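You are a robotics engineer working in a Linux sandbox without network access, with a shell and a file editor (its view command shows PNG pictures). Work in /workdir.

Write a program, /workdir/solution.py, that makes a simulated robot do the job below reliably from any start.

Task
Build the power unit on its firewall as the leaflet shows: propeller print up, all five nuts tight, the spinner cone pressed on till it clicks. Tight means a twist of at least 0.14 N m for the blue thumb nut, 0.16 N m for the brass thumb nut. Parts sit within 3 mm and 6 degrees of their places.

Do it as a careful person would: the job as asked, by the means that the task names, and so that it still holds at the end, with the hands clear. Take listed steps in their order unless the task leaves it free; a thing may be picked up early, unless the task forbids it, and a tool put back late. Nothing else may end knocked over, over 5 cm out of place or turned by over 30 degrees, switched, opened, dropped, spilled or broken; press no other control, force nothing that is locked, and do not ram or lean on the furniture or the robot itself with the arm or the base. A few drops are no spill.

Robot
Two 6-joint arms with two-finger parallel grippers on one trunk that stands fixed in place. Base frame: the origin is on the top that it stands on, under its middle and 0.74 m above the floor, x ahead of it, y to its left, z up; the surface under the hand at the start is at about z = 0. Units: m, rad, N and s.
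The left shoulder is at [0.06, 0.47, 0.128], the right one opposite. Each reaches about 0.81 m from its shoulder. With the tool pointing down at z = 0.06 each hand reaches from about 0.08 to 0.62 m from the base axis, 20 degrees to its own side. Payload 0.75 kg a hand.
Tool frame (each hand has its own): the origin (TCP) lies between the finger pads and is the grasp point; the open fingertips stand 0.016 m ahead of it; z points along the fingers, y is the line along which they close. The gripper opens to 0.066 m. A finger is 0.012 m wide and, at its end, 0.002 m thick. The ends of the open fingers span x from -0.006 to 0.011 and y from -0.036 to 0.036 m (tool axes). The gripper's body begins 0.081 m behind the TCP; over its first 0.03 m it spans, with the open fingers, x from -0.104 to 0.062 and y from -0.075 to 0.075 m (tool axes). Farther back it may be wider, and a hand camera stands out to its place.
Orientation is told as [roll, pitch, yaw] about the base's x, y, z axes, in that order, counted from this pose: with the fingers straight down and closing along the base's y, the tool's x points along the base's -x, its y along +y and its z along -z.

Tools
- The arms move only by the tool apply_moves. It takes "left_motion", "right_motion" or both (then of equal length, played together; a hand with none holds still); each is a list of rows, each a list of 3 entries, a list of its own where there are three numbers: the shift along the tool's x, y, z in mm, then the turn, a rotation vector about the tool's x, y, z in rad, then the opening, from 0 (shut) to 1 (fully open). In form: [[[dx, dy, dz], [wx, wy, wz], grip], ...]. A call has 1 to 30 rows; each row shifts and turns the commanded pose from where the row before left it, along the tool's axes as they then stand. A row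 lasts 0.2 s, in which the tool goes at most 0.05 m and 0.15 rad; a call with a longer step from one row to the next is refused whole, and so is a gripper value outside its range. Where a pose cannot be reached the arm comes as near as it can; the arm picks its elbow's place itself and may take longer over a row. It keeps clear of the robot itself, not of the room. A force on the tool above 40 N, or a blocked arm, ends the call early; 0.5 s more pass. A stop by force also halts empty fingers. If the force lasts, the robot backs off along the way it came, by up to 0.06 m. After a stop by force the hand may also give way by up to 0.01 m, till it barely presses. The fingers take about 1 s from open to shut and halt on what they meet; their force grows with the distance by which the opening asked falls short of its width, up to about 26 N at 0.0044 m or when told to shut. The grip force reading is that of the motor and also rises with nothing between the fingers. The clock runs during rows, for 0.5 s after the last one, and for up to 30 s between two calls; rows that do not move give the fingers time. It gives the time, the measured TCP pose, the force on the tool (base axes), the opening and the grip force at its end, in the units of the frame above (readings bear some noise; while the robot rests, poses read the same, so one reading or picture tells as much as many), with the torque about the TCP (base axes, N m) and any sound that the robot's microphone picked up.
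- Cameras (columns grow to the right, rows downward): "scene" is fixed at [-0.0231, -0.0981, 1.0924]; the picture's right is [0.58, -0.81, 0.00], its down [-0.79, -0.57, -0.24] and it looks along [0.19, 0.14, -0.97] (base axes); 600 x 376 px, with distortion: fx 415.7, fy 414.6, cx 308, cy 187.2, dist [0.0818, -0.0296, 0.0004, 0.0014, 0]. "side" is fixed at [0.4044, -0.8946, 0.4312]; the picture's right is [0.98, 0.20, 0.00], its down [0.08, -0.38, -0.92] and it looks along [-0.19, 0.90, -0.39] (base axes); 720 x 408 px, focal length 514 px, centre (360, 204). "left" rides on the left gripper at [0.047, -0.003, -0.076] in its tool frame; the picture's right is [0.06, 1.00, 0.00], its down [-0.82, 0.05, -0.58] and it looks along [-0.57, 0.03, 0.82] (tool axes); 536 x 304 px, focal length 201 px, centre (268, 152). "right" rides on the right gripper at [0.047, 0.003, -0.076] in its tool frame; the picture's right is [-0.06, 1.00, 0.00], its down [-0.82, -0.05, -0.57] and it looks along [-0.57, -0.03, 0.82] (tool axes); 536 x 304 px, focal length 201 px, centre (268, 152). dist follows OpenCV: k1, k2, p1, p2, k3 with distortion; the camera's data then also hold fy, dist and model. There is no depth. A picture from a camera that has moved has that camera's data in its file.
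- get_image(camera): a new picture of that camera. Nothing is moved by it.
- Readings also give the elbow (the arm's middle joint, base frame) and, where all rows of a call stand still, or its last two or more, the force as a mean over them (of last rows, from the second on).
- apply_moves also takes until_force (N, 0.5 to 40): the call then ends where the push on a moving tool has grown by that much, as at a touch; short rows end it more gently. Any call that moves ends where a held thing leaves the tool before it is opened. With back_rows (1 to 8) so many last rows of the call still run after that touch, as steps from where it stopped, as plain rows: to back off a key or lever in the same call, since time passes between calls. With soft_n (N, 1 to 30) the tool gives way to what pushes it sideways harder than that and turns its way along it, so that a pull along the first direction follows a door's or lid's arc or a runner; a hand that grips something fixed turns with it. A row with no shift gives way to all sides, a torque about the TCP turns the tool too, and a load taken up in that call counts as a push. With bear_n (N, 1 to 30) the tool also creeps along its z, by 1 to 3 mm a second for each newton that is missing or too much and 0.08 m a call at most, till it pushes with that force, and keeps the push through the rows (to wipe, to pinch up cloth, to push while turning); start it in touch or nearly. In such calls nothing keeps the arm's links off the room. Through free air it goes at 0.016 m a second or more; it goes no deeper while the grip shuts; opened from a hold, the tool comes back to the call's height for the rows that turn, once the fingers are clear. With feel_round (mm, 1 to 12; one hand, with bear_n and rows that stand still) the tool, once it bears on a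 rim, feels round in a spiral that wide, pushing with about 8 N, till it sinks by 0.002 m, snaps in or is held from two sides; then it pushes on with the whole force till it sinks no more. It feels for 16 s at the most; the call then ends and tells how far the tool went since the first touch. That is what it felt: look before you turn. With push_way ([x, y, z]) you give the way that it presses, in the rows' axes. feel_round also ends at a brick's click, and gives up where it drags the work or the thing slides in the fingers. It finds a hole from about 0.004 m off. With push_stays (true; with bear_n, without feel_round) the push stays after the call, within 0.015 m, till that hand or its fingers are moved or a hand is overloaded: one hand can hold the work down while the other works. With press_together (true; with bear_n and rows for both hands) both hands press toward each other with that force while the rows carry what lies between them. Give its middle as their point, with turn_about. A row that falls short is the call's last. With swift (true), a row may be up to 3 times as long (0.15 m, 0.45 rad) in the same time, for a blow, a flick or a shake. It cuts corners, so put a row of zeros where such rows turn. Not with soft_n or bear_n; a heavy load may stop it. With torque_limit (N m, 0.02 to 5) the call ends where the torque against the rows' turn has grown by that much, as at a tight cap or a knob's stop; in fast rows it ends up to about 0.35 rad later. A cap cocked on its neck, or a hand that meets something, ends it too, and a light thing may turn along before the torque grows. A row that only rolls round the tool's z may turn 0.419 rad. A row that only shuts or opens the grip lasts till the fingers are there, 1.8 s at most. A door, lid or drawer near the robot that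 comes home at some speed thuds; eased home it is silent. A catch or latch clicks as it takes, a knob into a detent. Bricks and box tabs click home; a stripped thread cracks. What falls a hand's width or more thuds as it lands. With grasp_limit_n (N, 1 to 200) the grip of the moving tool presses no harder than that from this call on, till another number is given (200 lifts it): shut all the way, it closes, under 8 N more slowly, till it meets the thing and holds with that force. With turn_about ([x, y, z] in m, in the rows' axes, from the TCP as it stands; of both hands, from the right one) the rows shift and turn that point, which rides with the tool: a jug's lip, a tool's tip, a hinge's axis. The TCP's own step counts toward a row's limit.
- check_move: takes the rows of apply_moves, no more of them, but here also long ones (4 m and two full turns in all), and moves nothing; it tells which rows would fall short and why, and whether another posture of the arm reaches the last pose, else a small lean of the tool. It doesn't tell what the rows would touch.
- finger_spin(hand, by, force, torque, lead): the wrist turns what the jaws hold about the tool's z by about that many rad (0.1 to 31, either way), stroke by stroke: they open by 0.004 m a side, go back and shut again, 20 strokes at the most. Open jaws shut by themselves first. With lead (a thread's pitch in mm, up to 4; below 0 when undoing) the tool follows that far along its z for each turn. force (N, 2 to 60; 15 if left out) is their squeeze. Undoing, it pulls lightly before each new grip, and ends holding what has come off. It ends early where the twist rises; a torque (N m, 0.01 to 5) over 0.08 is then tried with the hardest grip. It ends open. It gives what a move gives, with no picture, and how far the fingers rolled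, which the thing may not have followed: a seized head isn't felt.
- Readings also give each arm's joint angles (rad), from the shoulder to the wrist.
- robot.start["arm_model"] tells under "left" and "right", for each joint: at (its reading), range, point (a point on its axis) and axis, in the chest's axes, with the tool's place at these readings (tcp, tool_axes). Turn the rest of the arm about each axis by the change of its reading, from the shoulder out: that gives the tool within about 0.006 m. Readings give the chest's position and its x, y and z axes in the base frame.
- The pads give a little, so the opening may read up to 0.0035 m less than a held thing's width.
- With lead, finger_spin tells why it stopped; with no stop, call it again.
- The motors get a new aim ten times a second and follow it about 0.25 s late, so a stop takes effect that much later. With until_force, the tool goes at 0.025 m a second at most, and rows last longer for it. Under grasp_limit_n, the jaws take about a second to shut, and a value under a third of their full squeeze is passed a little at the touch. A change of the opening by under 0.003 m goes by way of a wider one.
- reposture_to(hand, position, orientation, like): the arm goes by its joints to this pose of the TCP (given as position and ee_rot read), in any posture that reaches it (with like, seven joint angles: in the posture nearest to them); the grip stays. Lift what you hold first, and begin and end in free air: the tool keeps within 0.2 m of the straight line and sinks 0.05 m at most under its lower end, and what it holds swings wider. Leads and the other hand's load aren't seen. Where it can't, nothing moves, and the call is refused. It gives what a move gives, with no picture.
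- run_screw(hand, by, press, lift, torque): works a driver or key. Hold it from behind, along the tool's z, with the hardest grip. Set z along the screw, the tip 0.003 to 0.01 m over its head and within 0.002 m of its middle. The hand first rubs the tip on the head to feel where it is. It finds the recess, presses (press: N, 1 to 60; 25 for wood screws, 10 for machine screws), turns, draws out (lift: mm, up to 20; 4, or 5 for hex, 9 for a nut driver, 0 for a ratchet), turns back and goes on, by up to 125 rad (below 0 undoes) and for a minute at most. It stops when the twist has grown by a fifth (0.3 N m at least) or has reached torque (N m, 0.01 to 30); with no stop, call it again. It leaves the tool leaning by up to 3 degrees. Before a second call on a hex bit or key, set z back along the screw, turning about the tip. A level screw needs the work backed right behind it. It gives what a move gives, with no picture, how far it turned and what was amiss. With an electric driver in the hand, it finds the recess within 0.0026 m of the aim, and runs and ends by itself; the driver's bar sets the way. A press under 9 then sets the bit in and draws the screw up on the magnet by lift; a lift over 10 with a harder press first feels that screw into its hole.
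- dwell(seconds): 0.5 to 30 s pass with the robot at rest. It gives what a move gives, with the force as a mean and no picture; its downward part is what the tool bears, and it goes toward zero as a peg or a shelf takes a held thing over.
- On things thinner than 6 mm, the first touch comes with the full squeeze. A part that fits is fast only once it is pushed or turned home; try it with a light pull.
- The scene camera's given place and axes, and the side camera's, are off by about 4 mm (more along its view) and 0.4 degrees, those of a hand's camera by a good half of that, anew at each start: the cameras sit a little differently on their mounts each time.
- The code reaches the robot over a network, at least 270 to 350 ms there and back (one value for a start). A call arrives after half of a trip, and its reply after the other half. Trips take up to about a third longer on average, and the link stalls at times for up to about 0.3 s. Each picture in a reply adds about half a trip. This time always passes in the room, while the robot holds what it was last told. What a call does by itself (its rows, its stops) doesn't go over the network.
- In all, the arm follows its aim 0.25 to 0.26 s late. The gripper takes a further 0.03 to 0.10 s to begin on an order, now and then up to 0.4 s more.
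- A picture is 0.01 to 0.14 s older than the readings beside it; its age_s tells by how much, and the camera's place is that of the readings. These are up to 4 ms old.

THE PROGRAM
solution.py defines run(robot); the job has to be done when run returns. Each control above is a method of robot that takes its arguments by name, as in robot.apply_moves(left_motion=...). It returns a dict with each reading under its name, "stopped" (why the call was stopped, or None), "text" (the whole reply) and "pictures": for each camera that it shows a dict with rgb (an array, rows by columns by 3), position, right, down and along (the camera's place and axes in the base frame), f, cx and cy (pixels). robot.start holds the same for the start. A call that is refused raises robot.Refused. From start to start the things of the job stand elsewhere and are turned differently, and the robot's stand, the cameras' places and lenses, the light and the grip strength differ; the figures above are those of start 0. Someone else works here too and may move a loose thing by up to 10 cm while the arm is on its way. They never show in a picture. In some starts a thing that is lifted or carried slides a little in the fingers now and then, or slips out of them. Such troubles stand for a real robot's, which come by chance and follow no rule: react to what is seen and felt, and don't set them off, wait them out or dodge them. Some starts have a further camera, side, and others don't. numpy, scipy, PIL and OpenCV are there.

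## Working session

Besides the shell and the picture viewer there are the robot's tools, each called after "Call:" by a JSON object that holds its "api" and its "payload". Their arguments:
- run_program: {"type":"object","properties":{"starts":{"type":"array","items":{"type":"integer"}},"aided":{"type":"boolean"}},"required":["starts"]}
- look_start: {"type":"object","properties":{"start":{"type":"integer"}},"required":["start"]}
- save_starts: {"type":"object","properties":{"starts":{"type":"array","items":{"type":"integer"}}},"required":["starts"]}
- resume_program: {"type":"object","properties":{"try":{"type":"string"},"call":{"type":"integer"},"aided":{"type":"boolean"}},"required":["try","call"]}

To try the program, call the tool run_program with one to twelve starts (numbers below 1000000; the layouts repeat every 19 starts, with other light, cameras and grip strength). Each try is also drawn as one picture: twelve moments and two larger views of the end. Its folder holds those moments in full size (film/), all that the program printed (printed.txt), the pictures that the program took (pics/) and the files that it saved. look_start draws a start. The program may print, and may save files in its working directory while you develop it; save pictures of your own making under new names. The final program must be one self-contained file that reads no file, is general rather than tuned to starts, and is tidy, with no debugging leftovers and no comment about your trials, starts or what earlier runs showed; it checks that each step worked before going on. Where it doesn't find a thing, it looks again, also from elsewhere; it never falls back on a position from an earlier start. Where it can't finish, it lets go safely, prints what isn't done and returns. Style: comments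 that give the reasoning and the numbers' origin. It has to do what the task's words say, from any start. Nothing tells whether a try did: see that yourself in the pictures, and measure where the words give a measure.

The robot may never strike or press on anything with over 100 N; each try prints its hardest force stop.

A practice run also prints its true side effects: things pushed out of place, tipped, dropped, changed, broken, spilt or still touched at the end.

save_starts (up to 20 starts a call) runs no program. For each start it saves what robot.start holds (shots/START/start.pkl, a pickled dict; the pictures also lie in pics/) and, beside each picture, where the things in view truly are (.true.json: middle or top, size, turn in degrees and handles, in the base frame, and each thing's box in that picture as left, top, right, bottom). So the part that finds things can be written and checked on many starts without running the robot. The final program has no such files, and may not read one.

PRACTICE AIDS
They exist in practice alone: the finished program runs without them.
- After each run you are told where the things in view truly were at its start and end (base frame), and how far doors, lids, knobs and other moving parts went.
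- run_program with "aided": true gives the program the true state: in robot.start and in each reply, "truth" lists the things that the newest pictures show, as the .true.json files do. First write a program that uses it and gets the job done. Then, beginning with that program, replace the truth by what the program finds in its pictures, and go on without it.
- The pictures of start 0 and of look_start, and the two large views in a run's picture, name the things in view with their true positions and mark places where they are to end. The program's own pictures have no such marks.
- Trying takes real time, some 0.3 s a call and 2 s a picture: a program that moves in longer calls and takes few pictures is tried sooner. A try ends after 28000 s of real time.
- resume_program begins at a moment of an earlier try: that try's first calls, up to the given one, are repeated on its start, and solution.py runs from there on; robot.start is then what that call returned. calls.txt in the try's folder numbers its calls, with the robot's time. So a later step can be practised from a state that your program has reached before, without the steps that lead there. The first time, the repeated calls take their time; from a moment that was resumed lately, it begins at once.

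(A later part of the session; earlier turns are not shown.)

```bash
cd /workdir && ls -la . src dev && wc -l src/*.py && cat src/a_geom.py src/b_dims.py
```

```text
.:
total 120
drwxr-xr-x  9 agent agent  4096 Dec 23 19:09 .
drwxr-xr-x 22 root  root   4096 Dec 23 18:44 ..
drwxr-xr-x  3 agent agent  4096 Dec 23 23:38 dev
-rw-r--r--  1 agent agent  1134 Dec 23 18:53 mont.py
drwxr-xr-x  2 agent agent  4096 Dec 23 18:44 pics
drwxr-xr-x 44 agent agent  4096 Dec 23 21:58 runs
drwxr-xr-x 21 agent agent  4096 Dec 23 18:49 shots
-rw-r--r--  1 agent agent 78142 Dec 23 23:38 solution.py
drwxr-xr-x  2 agent agent  4096 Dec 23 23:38 src
drwxr-xr-x  3 agent agent  4096 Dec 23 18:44 start0
drwxr-xr-x  2 agent agent  4096 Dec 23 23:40 v

dev:
total 194196
drwxr-xr-x 3 agent agent      4096 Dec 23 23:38 .
drwxr-xr-x 9 agent agent      4096 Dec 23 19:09 ..
drwxr-xr-x 2 agent agent      4096 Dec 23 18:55 __pycache__
-rw-r--r-- 1 agent agent      1162 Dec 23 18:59 a1.py
-rw-r--r-- 1 agent agent      1197 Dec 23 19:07 a10.py
-rw-r--r-- 1 agent agent       742 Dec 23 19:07 a11.py
-rw-r--r-- 1 agent agent       669 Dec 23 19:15 a12.py
-rw-r--r-- 1 agent agent       530 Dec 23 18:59 a2.py
-rw-r--r-- 1 agent agent       768 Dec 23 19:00 a3.py
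-rw-r--r-- 1 agent agent      1163 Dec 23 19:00 a4.py
-rw-r--r-- 1 agent agent      1257 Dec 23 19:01 a5.py
-rw-r--r-- 1 agent agent      1668 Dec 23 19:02 a6.py
-rw-r--r-- 1 agent agent       251 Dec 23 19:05 a7.py
-rw-r--r-- 1 agent agent       734 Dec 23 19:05 a8.py
-rw-r--r-- 1 agent agent      1192 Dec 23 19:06 a9.py
-rw-r--r-- 1 agent agent       757 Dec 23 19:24 b1.py
-rw-r--r-- 1 agent agent       766 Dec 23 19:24 b2.py
-rw-r--r-- 1 agent agent      1107 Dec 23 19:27 b3.py
-rw-r--r-- 1 agent agent      2297 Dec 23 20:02 b4.py
-rw-r--r-- 1 agent agent       794 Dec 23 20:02 b5.py
-rw-r--r-- 1 agent agent       548 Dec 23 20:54 c1.py
-rw-r--r-- 1 agent agent       674 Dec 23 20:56 c2.py
-rw-r--r-- 1 agent agent       510 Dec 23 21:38 c3.py
-rw-r--r-- 1 agent agent      1305 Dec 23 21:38 c4.py
-rw-r--r-- 1 agent agent      1139 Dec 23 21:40 c5.py
-rw-r--r-- 1 agent agent       619 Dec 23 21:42 c6.py
-rw-r--r-- 1 agent agent       506 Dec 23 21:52 c7.py
-rw-r--r-- 1 agent agent       637 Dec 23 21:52 c8.py
-rw-r--r-- 1 agent agent       957 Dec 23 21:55 c9.py
-rw-r--r-- 1 agent agent 104421941 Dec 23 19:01 cal.pkl
-rw-r--r-- 1 agent agent  94117204 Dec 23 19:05 cal2.pkl
-rw-r--r-- 1 agent agent     78144 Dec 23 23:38 core.py
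-rw-r--r-- 1 agent agent       182 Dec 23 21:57 d1.py
-rw-r--r-- 1 agent agent       552 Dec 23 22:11 d2.py
-rw-r--r-- 1 agent agent       539 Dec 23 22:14 d3.py
-rw-r--r-- 1 agent agent      1083 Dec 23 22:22 d4.py
-rw-r--r-- 1 agent agent      3030 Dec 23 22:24 d5.py
-rw-r--r-- 1 agent agent      1310 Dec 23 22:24 d6.py
-rw-r--r-- 1 agent agent       705 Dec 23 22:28 d7.py
-rw-r--r-- 1 agent agent      1076 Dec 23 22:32 d8.py
-rw-r--r-- 1 agent agent      1161 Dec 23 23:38 e1.py
-rw-r--r-- 1 agent agent      2383 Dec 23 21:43 fake.py
-rw-r--r-- 1 agent agent      1970 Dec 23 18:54 kin.py
-rw-r--r-- 1 agent agent      3743 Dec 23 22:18 lv.py
-rw-r--r-- 1 agent agent       277 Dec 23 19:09 mk.py
-rw-r--r-- 1 agent agent      4048 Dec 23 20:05 t_base.py
-rw-r--r-- 1 agent agent      1451 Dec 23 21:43 t_col.py
-rw-r--r-- 1 agent agent      2131 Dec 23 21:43 t_dbg.py
-rw-r--r-- 1 agent agent      4211 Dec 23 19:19 t_e1.py
-rw-r--r-- 1 agent agent       970 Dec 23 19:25 t_e2.py
-rw-r--r-- 1 agent agent      4315 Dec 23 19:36 t_e3.py
-rw-r--r-- 1 agent agent      1129 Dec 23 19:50 t_e4.py
-rw-r--r-- 1 agent agent      7021 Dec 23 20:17 t_e5.py
-rw-r--r-- 1 agent agent      2645 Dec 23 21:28 t_e6.py
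-rw-r--r-- 1 agent agent      2926 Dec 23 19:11 t_survey.py
-rw-r--r-- 1 agent agent      4582 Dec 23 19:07 trk.py

src:
total 100
drwxr-xr-x 2 agent agent  4096 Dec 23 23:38 .
drwxr-xr-x 9 agent agent  4096 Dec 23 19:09 ..
-rw-r--r-- 1 agent agent  2455 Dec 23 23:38 a_geom.py
-rw-r--r-- 1 agent agent  3166 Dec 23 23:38 b_dims.py
-rw-r--r-- 1 agent agent 19545 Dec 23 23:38 c_arm.py
-rw-r--r-- 1 agent agent 11378 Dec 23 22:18 d_view.py
-rw-r--r-- 1 agent agent  7510 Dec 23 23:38 e_room.py
-rw-r--r-- 1 agent agent 16921 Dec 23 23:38 f_parts.py
-rw-r--r-- 1 agent agent  8653 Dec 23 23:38 g_cell.py
-rw-r--r-- 1 agent agent  8516 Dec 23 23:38 h_plan.py
   91 src/a_geom.py
   54 src/b_dims.py
  393 src/c_arm.py
  200 src/d_view.py
  142 src/e_room.py
  305 src/f_parts.py
  168 src/g_cell.py
  140 src/h_plan.py
 1493 total
from collections import namedtuple
from dataclasses import dataclass, replace
from functools import cached_property

import cv2
import numpy as np

# ------------------------------------------------------------------------------------------------
# Geometry. Poses are 4 x 4 matrices. "World" is the stand's own frame: the origin lies on the
# table under the middle of the firewall, with the axes along the board's edges (about the base's).
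# ------------------------------------------------------------------------------------------------
MM = 1e-3
DEG = np.pi / 180
EX, EY, EZ = np.eye(3)
DOWN = np.diag([-1.0, 1.0, -1.0])      # the tool's axes with the fingers straight down, yaw 0


def turn(v):
    return cv2.Rodrigues(np.asarray(v, float))[0]


def turn_of(R):
    """The rotation vector of R; exact for tiny angles too, which OpenCV rounds to zero."""
    s = np.array([R[2, 1] - R[1, 2], R[0, 2] - R[2, 0], R[1, 0] - R[0, 1]]) / 2
    return s if s @ s < 1e-6 and np.trace(R) > 0 else cv2.Rodrigues(R)[0].ravel()


def pose(p=(0, 0, 0), R=np.eye(3)):
    M = np.eye(4)
    M[:3, :3], M[:3, 3] = R, p
    return M


def inverse(M):
    return pose(-M[:3, :3].T @ M[:3, 3], M[:3, :3].T)


def apply(M, points):
    return np.asarray(points) @ M[:3, :3].T + M[:3, 3]


def nudged(M, x):
    """M shifted by x[:3] and turned about its own origin by x[3:], both in world axes."""
    return pose(M[:3, 3] + x[:3], turn(x[3:]) @ M[:3, :3])


def difference(A, B):
    """The x for which nudged(B, x) is A."""
    return np.r_[A[:3, 3] - B[:3, 3], turn_of(A[:3, :3] @ B[:3, :3].T)]


def raised(M, dz):
    return pose(dz * EZ) @ M


def length(v):
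    return np.linalg.norm(v, axis=-1)


def unit(v):
    return v / (length(v)[..., None] + 1e-12)


def wrap(a, period=2 * np.pi):
    return (a + period / 2) % period - period / 2


def bearing(v):
    return np.arctan2(v[1], v[0])


def heading(a):
    return np.array([np.cos(a), np.sin(a), 0.0])


def swing(a, b):
    """The shortest rotation vector that takes the direction a to b."""
    c = np.cross(a, b)
    return unit(c) * np.arctan2(length(c), np.dot(a, b))


def hand_pose(p, yaw, lean=0.0):
    """A tool pose whose camera faces along yaw; lean > 0 points the fingers that way too."""
    return pose(p, turn(yaw * EZ) @ turn(-lean * EY) @ DOWN)


def ring(radius, z, n=24):
    a = np.arange(n) * 2 * np.pi / n
    return np.c_[radius * np.cos(a), radius * np.sin(a), np.full(n, z)]


# ------------------------------------------------------------------------------------------------
# Dimensions (m) of the hand and the kit, measured in calibrated hand-camera pictures.
# ------------------------------------------------------------------------------------------------
OPEN = 0.066
TIP = np.array([0.003, 0, 0.016])            # the middle of the fingers' ends in the tool frame
PINCH = np.array([0.0025, 0, 0.012])         # where they hold a part
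WRIST = np.array([0, 0, -0.2])               # where the wrist's three axes meet
BOARD_MIDDLE, BOARD_HALF, BOARD_TOP = np.array([-0.0198, 0.00055]), np.array([0.165, 0.44]), 0.012
WORK_AREA = np.array([[-0.44, -0.63], [0.22, 0.62]])         # the table before the leaflet
GRID = 0.0501                                # the board's ruling, centred on the board
BASE_HALF, BASE_TOP = np.array([0.07, 0.08]), 0.028
PLY_HALF, PLY_TOP = 0.052, 0.034
STUDS = 0.0372 * np.array([[1, 1], [1, -1], [-1, -1], [-1, 1]])
STUD_TOP, SHAFT_TOP = 0.075, 0.137
# The board's three wooden rests (backplate, washer, propeller) and its four bare pegs.
RESTS, REST_TOP = BOARD_MIDDLE + np.array([[-0.09, -0.15], [-0.09, -0.235], [0.09, -0.26]]), 0.022
PEGS = BOARD_MIDDLE + np.array([[-0.09, y] for y in (0.12, 0.18, 0.24, 0.3)])


def finger_points(width, side):
    """Points on the outline of the finger on the tool's +y (side 1) or -y, at an opening."""
    # Along z: the two x edges, how far the inner face stands back from the tip's, the thickness.
    table = np.array([[-68, -27, 27, 7, 21], [-50, -25, 25, 5.5, 20], [-30, -18, 19, 4, 16],
                      [-15, -13, 15, 2.5, 10.5], [0, -7.5, 11, 1.2, 4.5], [16, -2, 8.5, 0, 1.5]])
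    z = np.r_[-68:-20:10, -19:17:5]
    low, high, back, thick = (np.interp(z, table[:, 0], column) for column in table.T[1:])
    return MM * np.vstack([np.c_[x, side * (width / 2 / MM + y), z]
                           for x in (low, (low + high) / 2, high) for y in (back, back + thick)])


def _body_points():
    """Points on the rest of the hand: the box in front, its stalk, the rail, the camera, the motor."""
    boxes = [(-120, -60, 26, -148, -88), (-60, -35, 14, -135, -108), (-27, 27, 76, -112, -68),
             (30, 63, 9, -100, -70), (-38, 38, 32, -225, -112)]
    points = []
    for x0, x1, y, z0, z1 in boxes:
        grid = np.stack(np.meshgrid(*[np.linspace(a, b, int((b - a) / 22) + 2)
                                      for a, b in ((x0, x1), (-y, y), (z0, z1))]), -1).reshape(-1, 3)
        points.append(grid[((grid == [x0, -y, z0]) | (grid == [x1, y, z1])).any(1)])
    points = np.vstack(points)
    return MM * points[points[:, 2] < np.interp(points[:, 0], [-120, -93], [-110, -87]) + 100 * (points[:, 0] > -90)]


BODY = _body_points()


def floor_at(p):
    """The height of the bare table, board, rest or stand under the points."""
    xy = np.asarray(p)[..., :2]
    return np.select([(abs(xy) < PLY_HALF).all(-1), (abs(xy) < BASE_HALF).all(-1),
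                      (length(xy[..., None, :] - RESTS) < 0.006).any(-1),
                      (abs(xy - BOARD_MIDDLE) < BOARD_HALF).all(-1)], [PLY_TOP, BASE_TOP, REST_TOP, BOARD_TOP], 0.0)
```

```bash
cd /workdir && cat src/c_arm.py
```

```text
# ------------------------------------------------------------------------------------------------
# The arm: kinematics, a calibration that maps readings to true poses, and friction-aware moves.
# ------------------------------------------------------------------------------------------------
class Trouble(Exception):
    """A step did not work out; it may be tried again."""


class NoWay(Trouble):
    """A move can't be made; the arm hasn't stirred."""


class Hopeless(Exception):
    """The job can't go on."""


def read_pose(reply, side):
    roll, pitch, yaw = reply[side + "_ee_rot"]
    return pose(reply[side + "_position"], turn(yaw * EZ) @ turn(pitch * EY) @ turn(roll * EX) @ DOWN)


def camera_pose(picture):
    u, _, vt = np.linalg.svd(np.array([picture["right"], picture["down"], picture["along"]]).T)
    return pose(picture["position"], u @ vt)


class Chain:
    """The six moving joints as robot.start["arm_model"] tells them, in the base frame."""
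    MOVING = [0, 1, 3, 4, 5, 6]

    def __init__(self, start, side):
        model, chest = start["arm_model"][side], np.array(start["chest position"])
        self.at = np.array(model["at"])[self.MOVING]
        self.points = np.array(model["point"])[self.MOVING] + chest
        self.axes = unit(np.array(model["axis"])[self.MOVING])
        self.low, self.high = np.array(model["range"])[self.MOVING].T
        u, _, vt = np.linalg.svd(np.array(model["tool_axes"]).T)
        self.tool = pose(model["tcp"] + chest, u @ vt)

    def links(self, q):
        """The tool's pose, and a point on each joint's axis with its direction."""
        R, t = np.eye(3), np.zeros(3)
        points, axes = np.empty((6, 3)), np.empty((6, 3))
        for j in range(6):
            points[j], axes[j] = R @ self.points[j] + t, R @ self.axes[j]
            R = R @ turn(self.axes[j] * (q[j] - self.at[j]))
            t = points[j] - R @ self.points[j]
        return pose(t, R) @ self.tool, points, axes

    def forward(self, q):
        return self.links(q)[0]

    def jacobian(self, q):
        """The tool's pose, and its shift and turn per radian of each joint."""
        F, points, axes = self.links(q)
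        return F, np.vstack([np.cross(axes, F[:3, 3] - points).T, axes.T])

    def solve(self, M, q):
        """Joint angles for the pose M, by Newton steps from q; None if there are none."""
        for _ in range(25):
            F, J = self.jacobian(q)
            error = difference(M, F)
            if abs(error).max() < 2e-6:
                return q
            step = J.T @ np.linalg.solve(J @ J.T + 1e-7 * np.eye(6), error)
            q = q + step * min(1, 0.4 / abs(step).max())
        return None


class Calibration:
    """Where the hand and its camera truly are for given joint readings.

    The unknowns: six joint offsets, the arm's foot in the world (shift, turn), the camera on its
    mount (shift, turn) and the sag of shoulder and elbow per metre of lever. Every picture of the
    board adds to a least-squares fit of them, which then predicts the camera within about 0.3 mm.
    """
    SPREAD = np.r_[[0.01, 0.015, 0.015, 0.05, 0.05, 0.06], [0.08, 0.08, 0.004], [0.012, 0.012, 0.1],
                   [0.003, 0.003, 0.005], [0.005] * 3, [0.01] * 2]
    UNEXPLAINED = np.diag(np.r_[[0.2 * MM] * 3, [0.025 * DEG] * 3] ** 2)

    def __init__(self, chain, mount, stand):
        self.chain, self.mount, self.sightings = chain, mount, []
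        self.prior = np.r_[np.zeros(6), -stand[:2], np.zeros(12)]
        self.x, self.cov = self.prior.copy(), np.diag(self.SPREAD ** 2)

    def foot(self):
        """Takes this arm's base frame to the world."""
        p = self.chain.points[1]
        return pose(p + self.x[6:9], turn(self.x[9:12])) @ pose(-p)

    def eye(self):
        """The camera in the tool frame."""
        return self.mount @ pose(self.x[12:15], turn(self.x[15:18]))

    def levers(self, q):
        """How far the wrist stands out from the shoulder and from the elbow."""
        _, points, axes = self.chain.links(q)
        return np.cross(points[5] - points[1:3], -EZ) @ axes[1]

    def offsets(self, q):
        return self.x[:6] + np.r_[0, self.x[18:] * self.levers(q), 0, 0, 0]

    def tool(self, q):
        return self.foot() @ self.chain.forward(q + self.offsets(q))

    def joints(self, M, q):
        """The readings at which the tool truly has the pose M, or None."""
        true = self.chain.solve(inverse(self.foot()) @ M, q + self.x[:6])
        return None if true is None else true - self.offsets(true - self.x[:6])

    def camera(self, q):
        """The camera's pose and its derivative by the unknowns."""
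        foot = self.foot()
        M, points, axes = self.chain.links(q + self.offsets(q))
        C = foot @ M @ self.eye()
        points, axes = apply(foot, points), axes @ foot[:3, :3].T
        J = np.zeros((6, 20))
        J[:3, :6], J[3:, :6] = np.cross(axes, C[:3, 3] - points).T, axes.T
        J[:3, 6:9], J[3:, 9:12] = np.eye(3), np.eye(3)
        J[:3, 9:12] = np.cross(np.eye(3), C[:3, 3] - points[1]).T
        J[:3, 12:15], J[3:, 15:18] = C[:3, :3], C[:3, :3]
        J[:, 18:] = J[:, 1:3] * self.levers(q)
        return C, J

    def predict(self, q):
        C, J = self.camera(q)
        return C, J @ self.cov @ J.T + self.UNEXPLAINED

    def add(self, q, C, information, slope):
        """Takes in one picture: the curvature and slope of its misfit at the camera pose C."""
        soften = np.linalg.inv(np.eye(6) + information @ self.UNEXPLAINED)
        self.sightings.append((q, C, soften @ information, soften @ slope))
        for _ in range(3 if len(self.sightings) < 8 else 1):
            H, g = np.diag(self.SPREAD ** -2), (self.x - self.prior) / self.SPREAD ** 2
            for q, C, information, slope in self.sightings[:20] + self.sightings[20:][-20:]:
                predicted, J = self.camera(q)
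                error = difference(predicted, C)
                weight = 1 / (1 + error @ information @ error / 60) if len(self.sightings) > 4 else 1
                H += weight * J.T @ information @ J
                g += weight * J.T @ (information @ error + slope)
            self.x, self.cov = self.x - np.linalg.solve(H, g), np.linalg.inv(H)


class Servo:
    """Keeps track of the robot's commanded pose, which it never tells, and of the joints' friction.

    Each joint is a spring behind dry friction: it stands still while its command leads it by less
    than a certain band, and trails at the band's edge once it moves. A Kalman filter estimates the
    command (shift, turn), the 7 mrad steps in which its orientation takes effect, the share by which
    the shoulder's and the elbow's friction exceed their usual value, and the load at the wrist.
    """
    SPRING = np.array([200.0, 85, 160, 100, 55, 15])              # N m / rad
    DRAG = np.array([1.0, 6.4, 7, 0.6, 3.5, 1.5]) * 1e-3          # rad, half the band
    DRAG_PER_METRE = 0.027                                        # the shoulder's grows with its lever
    TORQUE_NOISE = np.array([1.3, 3.5, 2.5, 0.6, 1.3, 2]) * 1e-3  # rad, of a lead reckoned from the torque
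    DRAG_NOISE = np.array([0.7, 2, 1.5, 0.7, 1, 1.5]) * 1e-3

    def __init__(self, cal, q):
        self.cal, self.chain = cal, cal.chain
        self.x = np.r_[np.zeros(11), 1.1]         # the robot's own gravity model is about 1.1 N short
        self.cov = np.diag(np.r_[np.zeros(9), 0.15, 0.15, 0.3] ** 2)
        self.reset(q)

    def _doubt(self, which, spread):
        self.cov[which, :], self.cov[:, which] = 0, 0
        self.cov[which, which] = np.diag(spread) ** 2

    def reset(self, q):
        """After a stop or one of the robot's own routines the command is about the measured pose."""
        self.command, self.x[6:9] = self.chain.forward(q), 0
        self._doubt(slice(0, 9), np.repeat([0.006, 0.015, 0.0023], 3))

    def add_load(self, newtons):
        self.x[11] += newtons
        self.cov[11, 11] += (0.15 * newtons) ** 2

    def aim(self, q):
        """The joints' commands, for an arm near q."""
        aim = self.chain.solve(nudged(self.command, np.r_[0, 0, 0, self.x[6:9]]), q)
        return q if aim is None else aim

    def band(self, q):
        """The middle and the half width of each joint's band, and the middle's change per newton."""
        levers = np.r_[0, self.cal.levers(q), 0, 0, 0]
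        half = (self.DRAG + np.r_[0, self.DRAG_PER_METRE * levers[1], 0, 0, 0, 0]) * (1 + np.r_[0, self.x[9:11], 0, 0, 0])
        return -self.x[11] * levers / self.SPRING, half, -levers / self.SPRING

    def commanded(self, B):
        """Rows are relative, so an error in the command's turn grows into a shift along the way."""
        step = difference(B, self.command)
        F = np.eye(12)
        F[:3, 3:6] = np.cross(np.eye(3), step[:3]).T
        self.cov = F @ self.cov @ F.T + np.diag(np.r_[[0.1 * MM] * 3, [2e-4] * 3, 0, 0, 0, 0.01, 0.01, 0.02] ** 2)
        if length(step[3:]) > 1e-6:
            self.x[6:9] = 0
            self._doubt(slice(6, 9), [0.0023] * 3)
        self.command = B

    def observe(self, q, force, torque, moved):
        """Learns from the motors' torque, and from the lag of joints that have just moved freely.
        The force reading stems from the first three joints (as a force at the wrist), the torque
        reading from the other three."""
        _, points, axes = self.chain.links(q)
        by_torque = -np.r_[(axes[:3] * np.cross(points[4] - points[:3], force)).sum(1), axes[3:] @ torque] / self.SPRING
        lead, (middle, half, per_newton) = self.aim(q) - q, self.band(q)
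        K = np.linalg.pinv(self.chain.jacobian(q + lead)[1], 1e-3)
        H = np.c_[K, K[:, 3:], np.zeros((6, 3))]
        G = H.copy()
        G[1, 9], G[2, 10], G[:, 11] = -moved[1] * half[1], -moved[2] * half[2], -per_newton
        used = np.r_[np.ones(6), moved] != 0
        H, error = np.vstack([H, G])[used], np.r_[by_torque - lead, middle + moved * half - lead][used]
        noise = np.r_[self.TORQUE_NOISE, self.DRAG_NOISE][used] ** 2
        noise *= np.maximum(1, error ** 2 / (np.diag(H @ self.cov @ H.T) + noise) / 6)    # distrust outliers
        gain = self.cov @ H.T @ np.linalg.inv(H @ self.cov @ H.T + np.diag(noise))
        self.x += gain @ error
        self.cov -= gain @ H @ self.cov
        self.command, self.x[:6] = nudged(self.command, self.x[:6]), 0


class Arm:
    """One arm with its gripper and camera. All poses taken and given are true world poses."""

    def __init__(self, robot, side, stand):
        self.robot, self.side = robot, side
        self.chain = Chain(robot.start, side)
        mount = inverse(read_pose(robot.start, side)) @ camera_pose(robot.start["pictures"][side])
        self.cal = Calibration(self.chain, mount, stand)
        self.span = length(np.diff(self.chain.points[[1, 2, 4]], axis=0)).sum()
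        self.grip = 1.0
        self.note(robot.start)
        self.servo = Servo(self.cal, self.q)

    def note(self, reply):
        """Takes in a reply's readings. The pose reads finer than the joint angles do."""
        q = np.array(reply[self.side + "_joint angles"])[Chain.MOVING]
        fine = self.chain.solve(read_pose(reply, self.side), q)
        self.q = q if fine is None or abs(fine - q).max() > 0.03 else fine
        self.opening, self.reply = reply[self.side + "_opening"], reply
        self.force = np.array(reply.get(self.side + "_mean force", reply[self.side + "_force"]))
        self.torque = np.array(reply[self.side + "_torque"])

    @property
    def tool(self):
        return self.cal.tool(self.q)

    @property
    def rolled(self):
        """The last joint's angle, counted about the tool's z."""
        return self.q[5] * np.sign(self.chain.axes[5] @ self.chain.tool[:3, 2])

    @property
    def twist(self):
        """The torque with which the hand turns something clockwise."""
        return -self.torque @ read_pose(self.reply, self.side)[:3, 2]

    @property
    def shoulder(self):
        return apply(self.cal.foot(), self.chain.points[1])

    def joints(self, M, q=None):
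        """Joint readings near q for the true pose M, or None if it is out of reach."""
        if not 0.17 < length(apply(M, WRIST) - self.shoulder) < self.span:
            return None
        if q is None:
            out, sign = bearing(apply(M, WRIST) - self.shoulder), self.chain.axes[0, 2]
            q = np.array([sign * out, 0.2, 1.5, 0, 1.4, wrap(yaw_of(M) - out) * -sign])
        q = self.cal.joints(M, q)
        # The elbow is straight at 0.2 rad and the wrist at 0; the arm is unsteady near either.
        fits = q is not None and q[2] > 0.34 and q[4] > 0.3 and abs(q[3]) < 1.7
        return q if fits and (q > self.chain.low + 0.04).all() and (q < self.chain.high - 0.04).all() else None

    def send(self, commands, moved=None, **options):
        """Plays commanded poses, a row each or more where a step is too long for one. False if the
        call was stopped. moved(q) tells which way each joint is known to have run freely."""
        rows, A = [], self.servo.command
        for B in commands:
            shift, spin = B[:3, 3] - A[:3, 3], turn_of(A[:3, :3].T @ B[:3, :3])
            rolls = length(shift) + length(spin[:2]) < 1e-8
            n = int(max(length(shift) / 0.049, length(spin) / (0.415 if rolls else 0.148))) + 1
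            for i in range(n):
                row = np.r_[shift @ A[:3, :3] @ turn(spin * i / n) / MM, spin] / n
                rows.append([row[:3].round(5).tolist(), row[3:].round(8).tolist(), self.grip])
            A = B
        for i in range(0, len(rows), 30):
            self.note(self.robot.apply_moves(**{self.side + "_motion": rows[i:i + 30]}, **options))
            stopped = self.reply["stopped"] or "out of reach" in self.reply["text"]
            if stopped or "bear_n" in options:
                self.servo.reset(self.q)
                self.servo.observe(self.q, self.force, self.torque, np.zeros(6))
                return not stopped
        self.servo.commanded(A)
        self.servo.observe(self.q, self.force, self.torque, moved(self.q) if moved else np.zeros(6))
        return True

    def follow(self, path, free=True, **options):
        """Runs along joint angles, one for each row, leading every moving joint by its friction."""
        start, at, lead, commands = self.q, self.q.copy(), self.servo.aim(self.q) - self.q, []
        way = np.zeros(6)
        for q in path:
            middle, half, _ = self.servo.band(q)
            moving = abs(q - at) > 0.0007
            way, at = np.where(moving, np.sign(q - at), way), np.where(moving, q, at)
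            lead = np.where(moving, middle + way * half, np.clip(lead, middle - half, middle + half))
            commands.append(self.chain.forward(q + np.where(way == 0, (lead + middle) / 2, lead)))
        tail = np.array([start] + list(path))[-5:]
        way *= free * ((tail[-1] - tail[0]) * way > 0.004)
        return self.send(commands + commands[-1:], lambda q: way * ((q - start) * way > 0.003), **options)

    def through(self, knots, free=True, speed=1.0, **options):
        """Runs through the joint angles in knots, as fast as rows may go, and eases into the last."""
        knots = np.array([self.q] + list(knots))
        fine = np.concatenate([np.linspace(a, b, 6)[:-1] for a, b in zip(knots, knots[1:])] + [knots[-1:]])
        poses = [self.chain.forward(q) for q in fine]
        legs = [difference(B, A) for A, B in zip(poses, poses[1:])]
        ends = np.cumsum([0] + [max(length(d[:3]) / 0.042, length(d[3:]) / 0.135, 1e-6) for d in legs])
        left, stations, step = ends[-1], [], 0.05
        while left > 1e-9:
            stations.insert(0, left)
            left -= min(step, speed, max(left / 2, 0.25))
            step *= 2.2
        return self.follow(np.array([np.interp(stations, ends, joint) for joint in fine.T]).T, free, **options)

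    def straight(self, M, q):
        """Joint angles along the straight line from the pose at q to M, or None if it can't be done."""
        A, knots = self.cal.tool(q), []
        step = difference(M, A)
        for t in np.linspace(0, 1, int(length(step[:3]) / 0.025) + 2)[1:]:
            q = self.joints(nudged(A, t * step), q)
            if q is None:
                return None
            knots.append(q)
        return knots

    def line(self, M, **options):
        knots = self.straight(M, self.q)
        if knots is None:
            raise NoWay(f"the {self.side} arm can't follow a straight line")
        return self.through(knots, **options)

    def glide(self, point, target, step=0.004, free=True):
        """Brings a point of the tool frame to a place close by. The commanded orientation stays, so
        that its coarse steps don't upset the joints; the shift is found with the friction model."""
        T, J = self.chain.jacobian(self.q + self.cal.offsets(self.q))
        foot = self.cal.foot()
        moves = J[:3] + np.cross(J[3:].T, T[:3, :3] @ point).T
        want = apply(inverse(foot), target) - apply(T, point)
        aim, (middle, half, _) = self.servo.aim(self.q), self.servo.band(self.q)
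        K = np.linalg.pinv(self.chain.jacobian(aim)[1], 1e-3)[:, :3]
        shift, start = np.zeros(3), self.q
        for _ in range(80):
            lead = aim + K @ shift - start - middle
            dq = np.clip(0, lead - half, lead + half)
            shift += 0.7 * (want - moves @ dq)
        n = int(length(want) / step) + 1
        commands = [pose(shift * min(i + 1, n) / n) @ self.servo.command for i in range(n + 1)]
        return self.send(commands, lambda q: free * np.sign(dq) * ((q - start) * np.sign(dq) > 0.003))

    def settle(self, point, target, sideways, upward, tries=4):
        """Glides till the point is at the target, within these distances, or the tries are used up."""
        for _ in range(tries):
            off = apply(self.tool, point) - target
            if length(off[:2]) < sideways and abs(off[2]) < upward:
                break
            if not self.glide(point, target):
                raise Trouble(f"the {self.side} hand was stopped")

    def bear(self, newtons, way, **options):
        """Sinks straight down, about so far at most, till the hand pushes with this force."""
        down = -self.cal.foot()[2, :3] @ self.servo.command[:3, :3]
        rows = min(int(max(way, 0) / 0.003) + 5, 30)      # it sinks at 0.016 m/s through free air
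        return self.send([self.servo.command] * rows, bear_n=newtons, push_way=down.round(4).tolist(), **options)

    def set_grip(self, width, **options):
        """Opens the fingers to a width (0 shuts them) and waits for them; the arm stays."""
        self.grip = float(min(width / OPEN, 1))
        return self.send([self.servo.command], **options)

    def roll(self, angle, step=0.41, **options):
        """Turns the last joint alone; a positive angle is clockwise seen from behind the hand."""
        rows = int(abs(angle) / step) + 1
        return self.send([self.servo.command @ pose(R=turn(angle * (i + 1) / rows * EZ)) for i in range(rows)], **options)

    def rest_at(self, M):
        """Commands the middle of every joint's band at the pose M, so that the arm creeps nowhere."""
        q = self.joints(M, self.q)
        q = self.q if q is None else q
        return self.send([self.chain.forward(q + self.servo.band(q)[0])])


def yaw_of(M):
    """A tool pose's yaw, once its fingers are swung back to straight down."""
    return bearing(turn(swing(M[:3, 2], -EZ)) @ -M[:3, 0])
```

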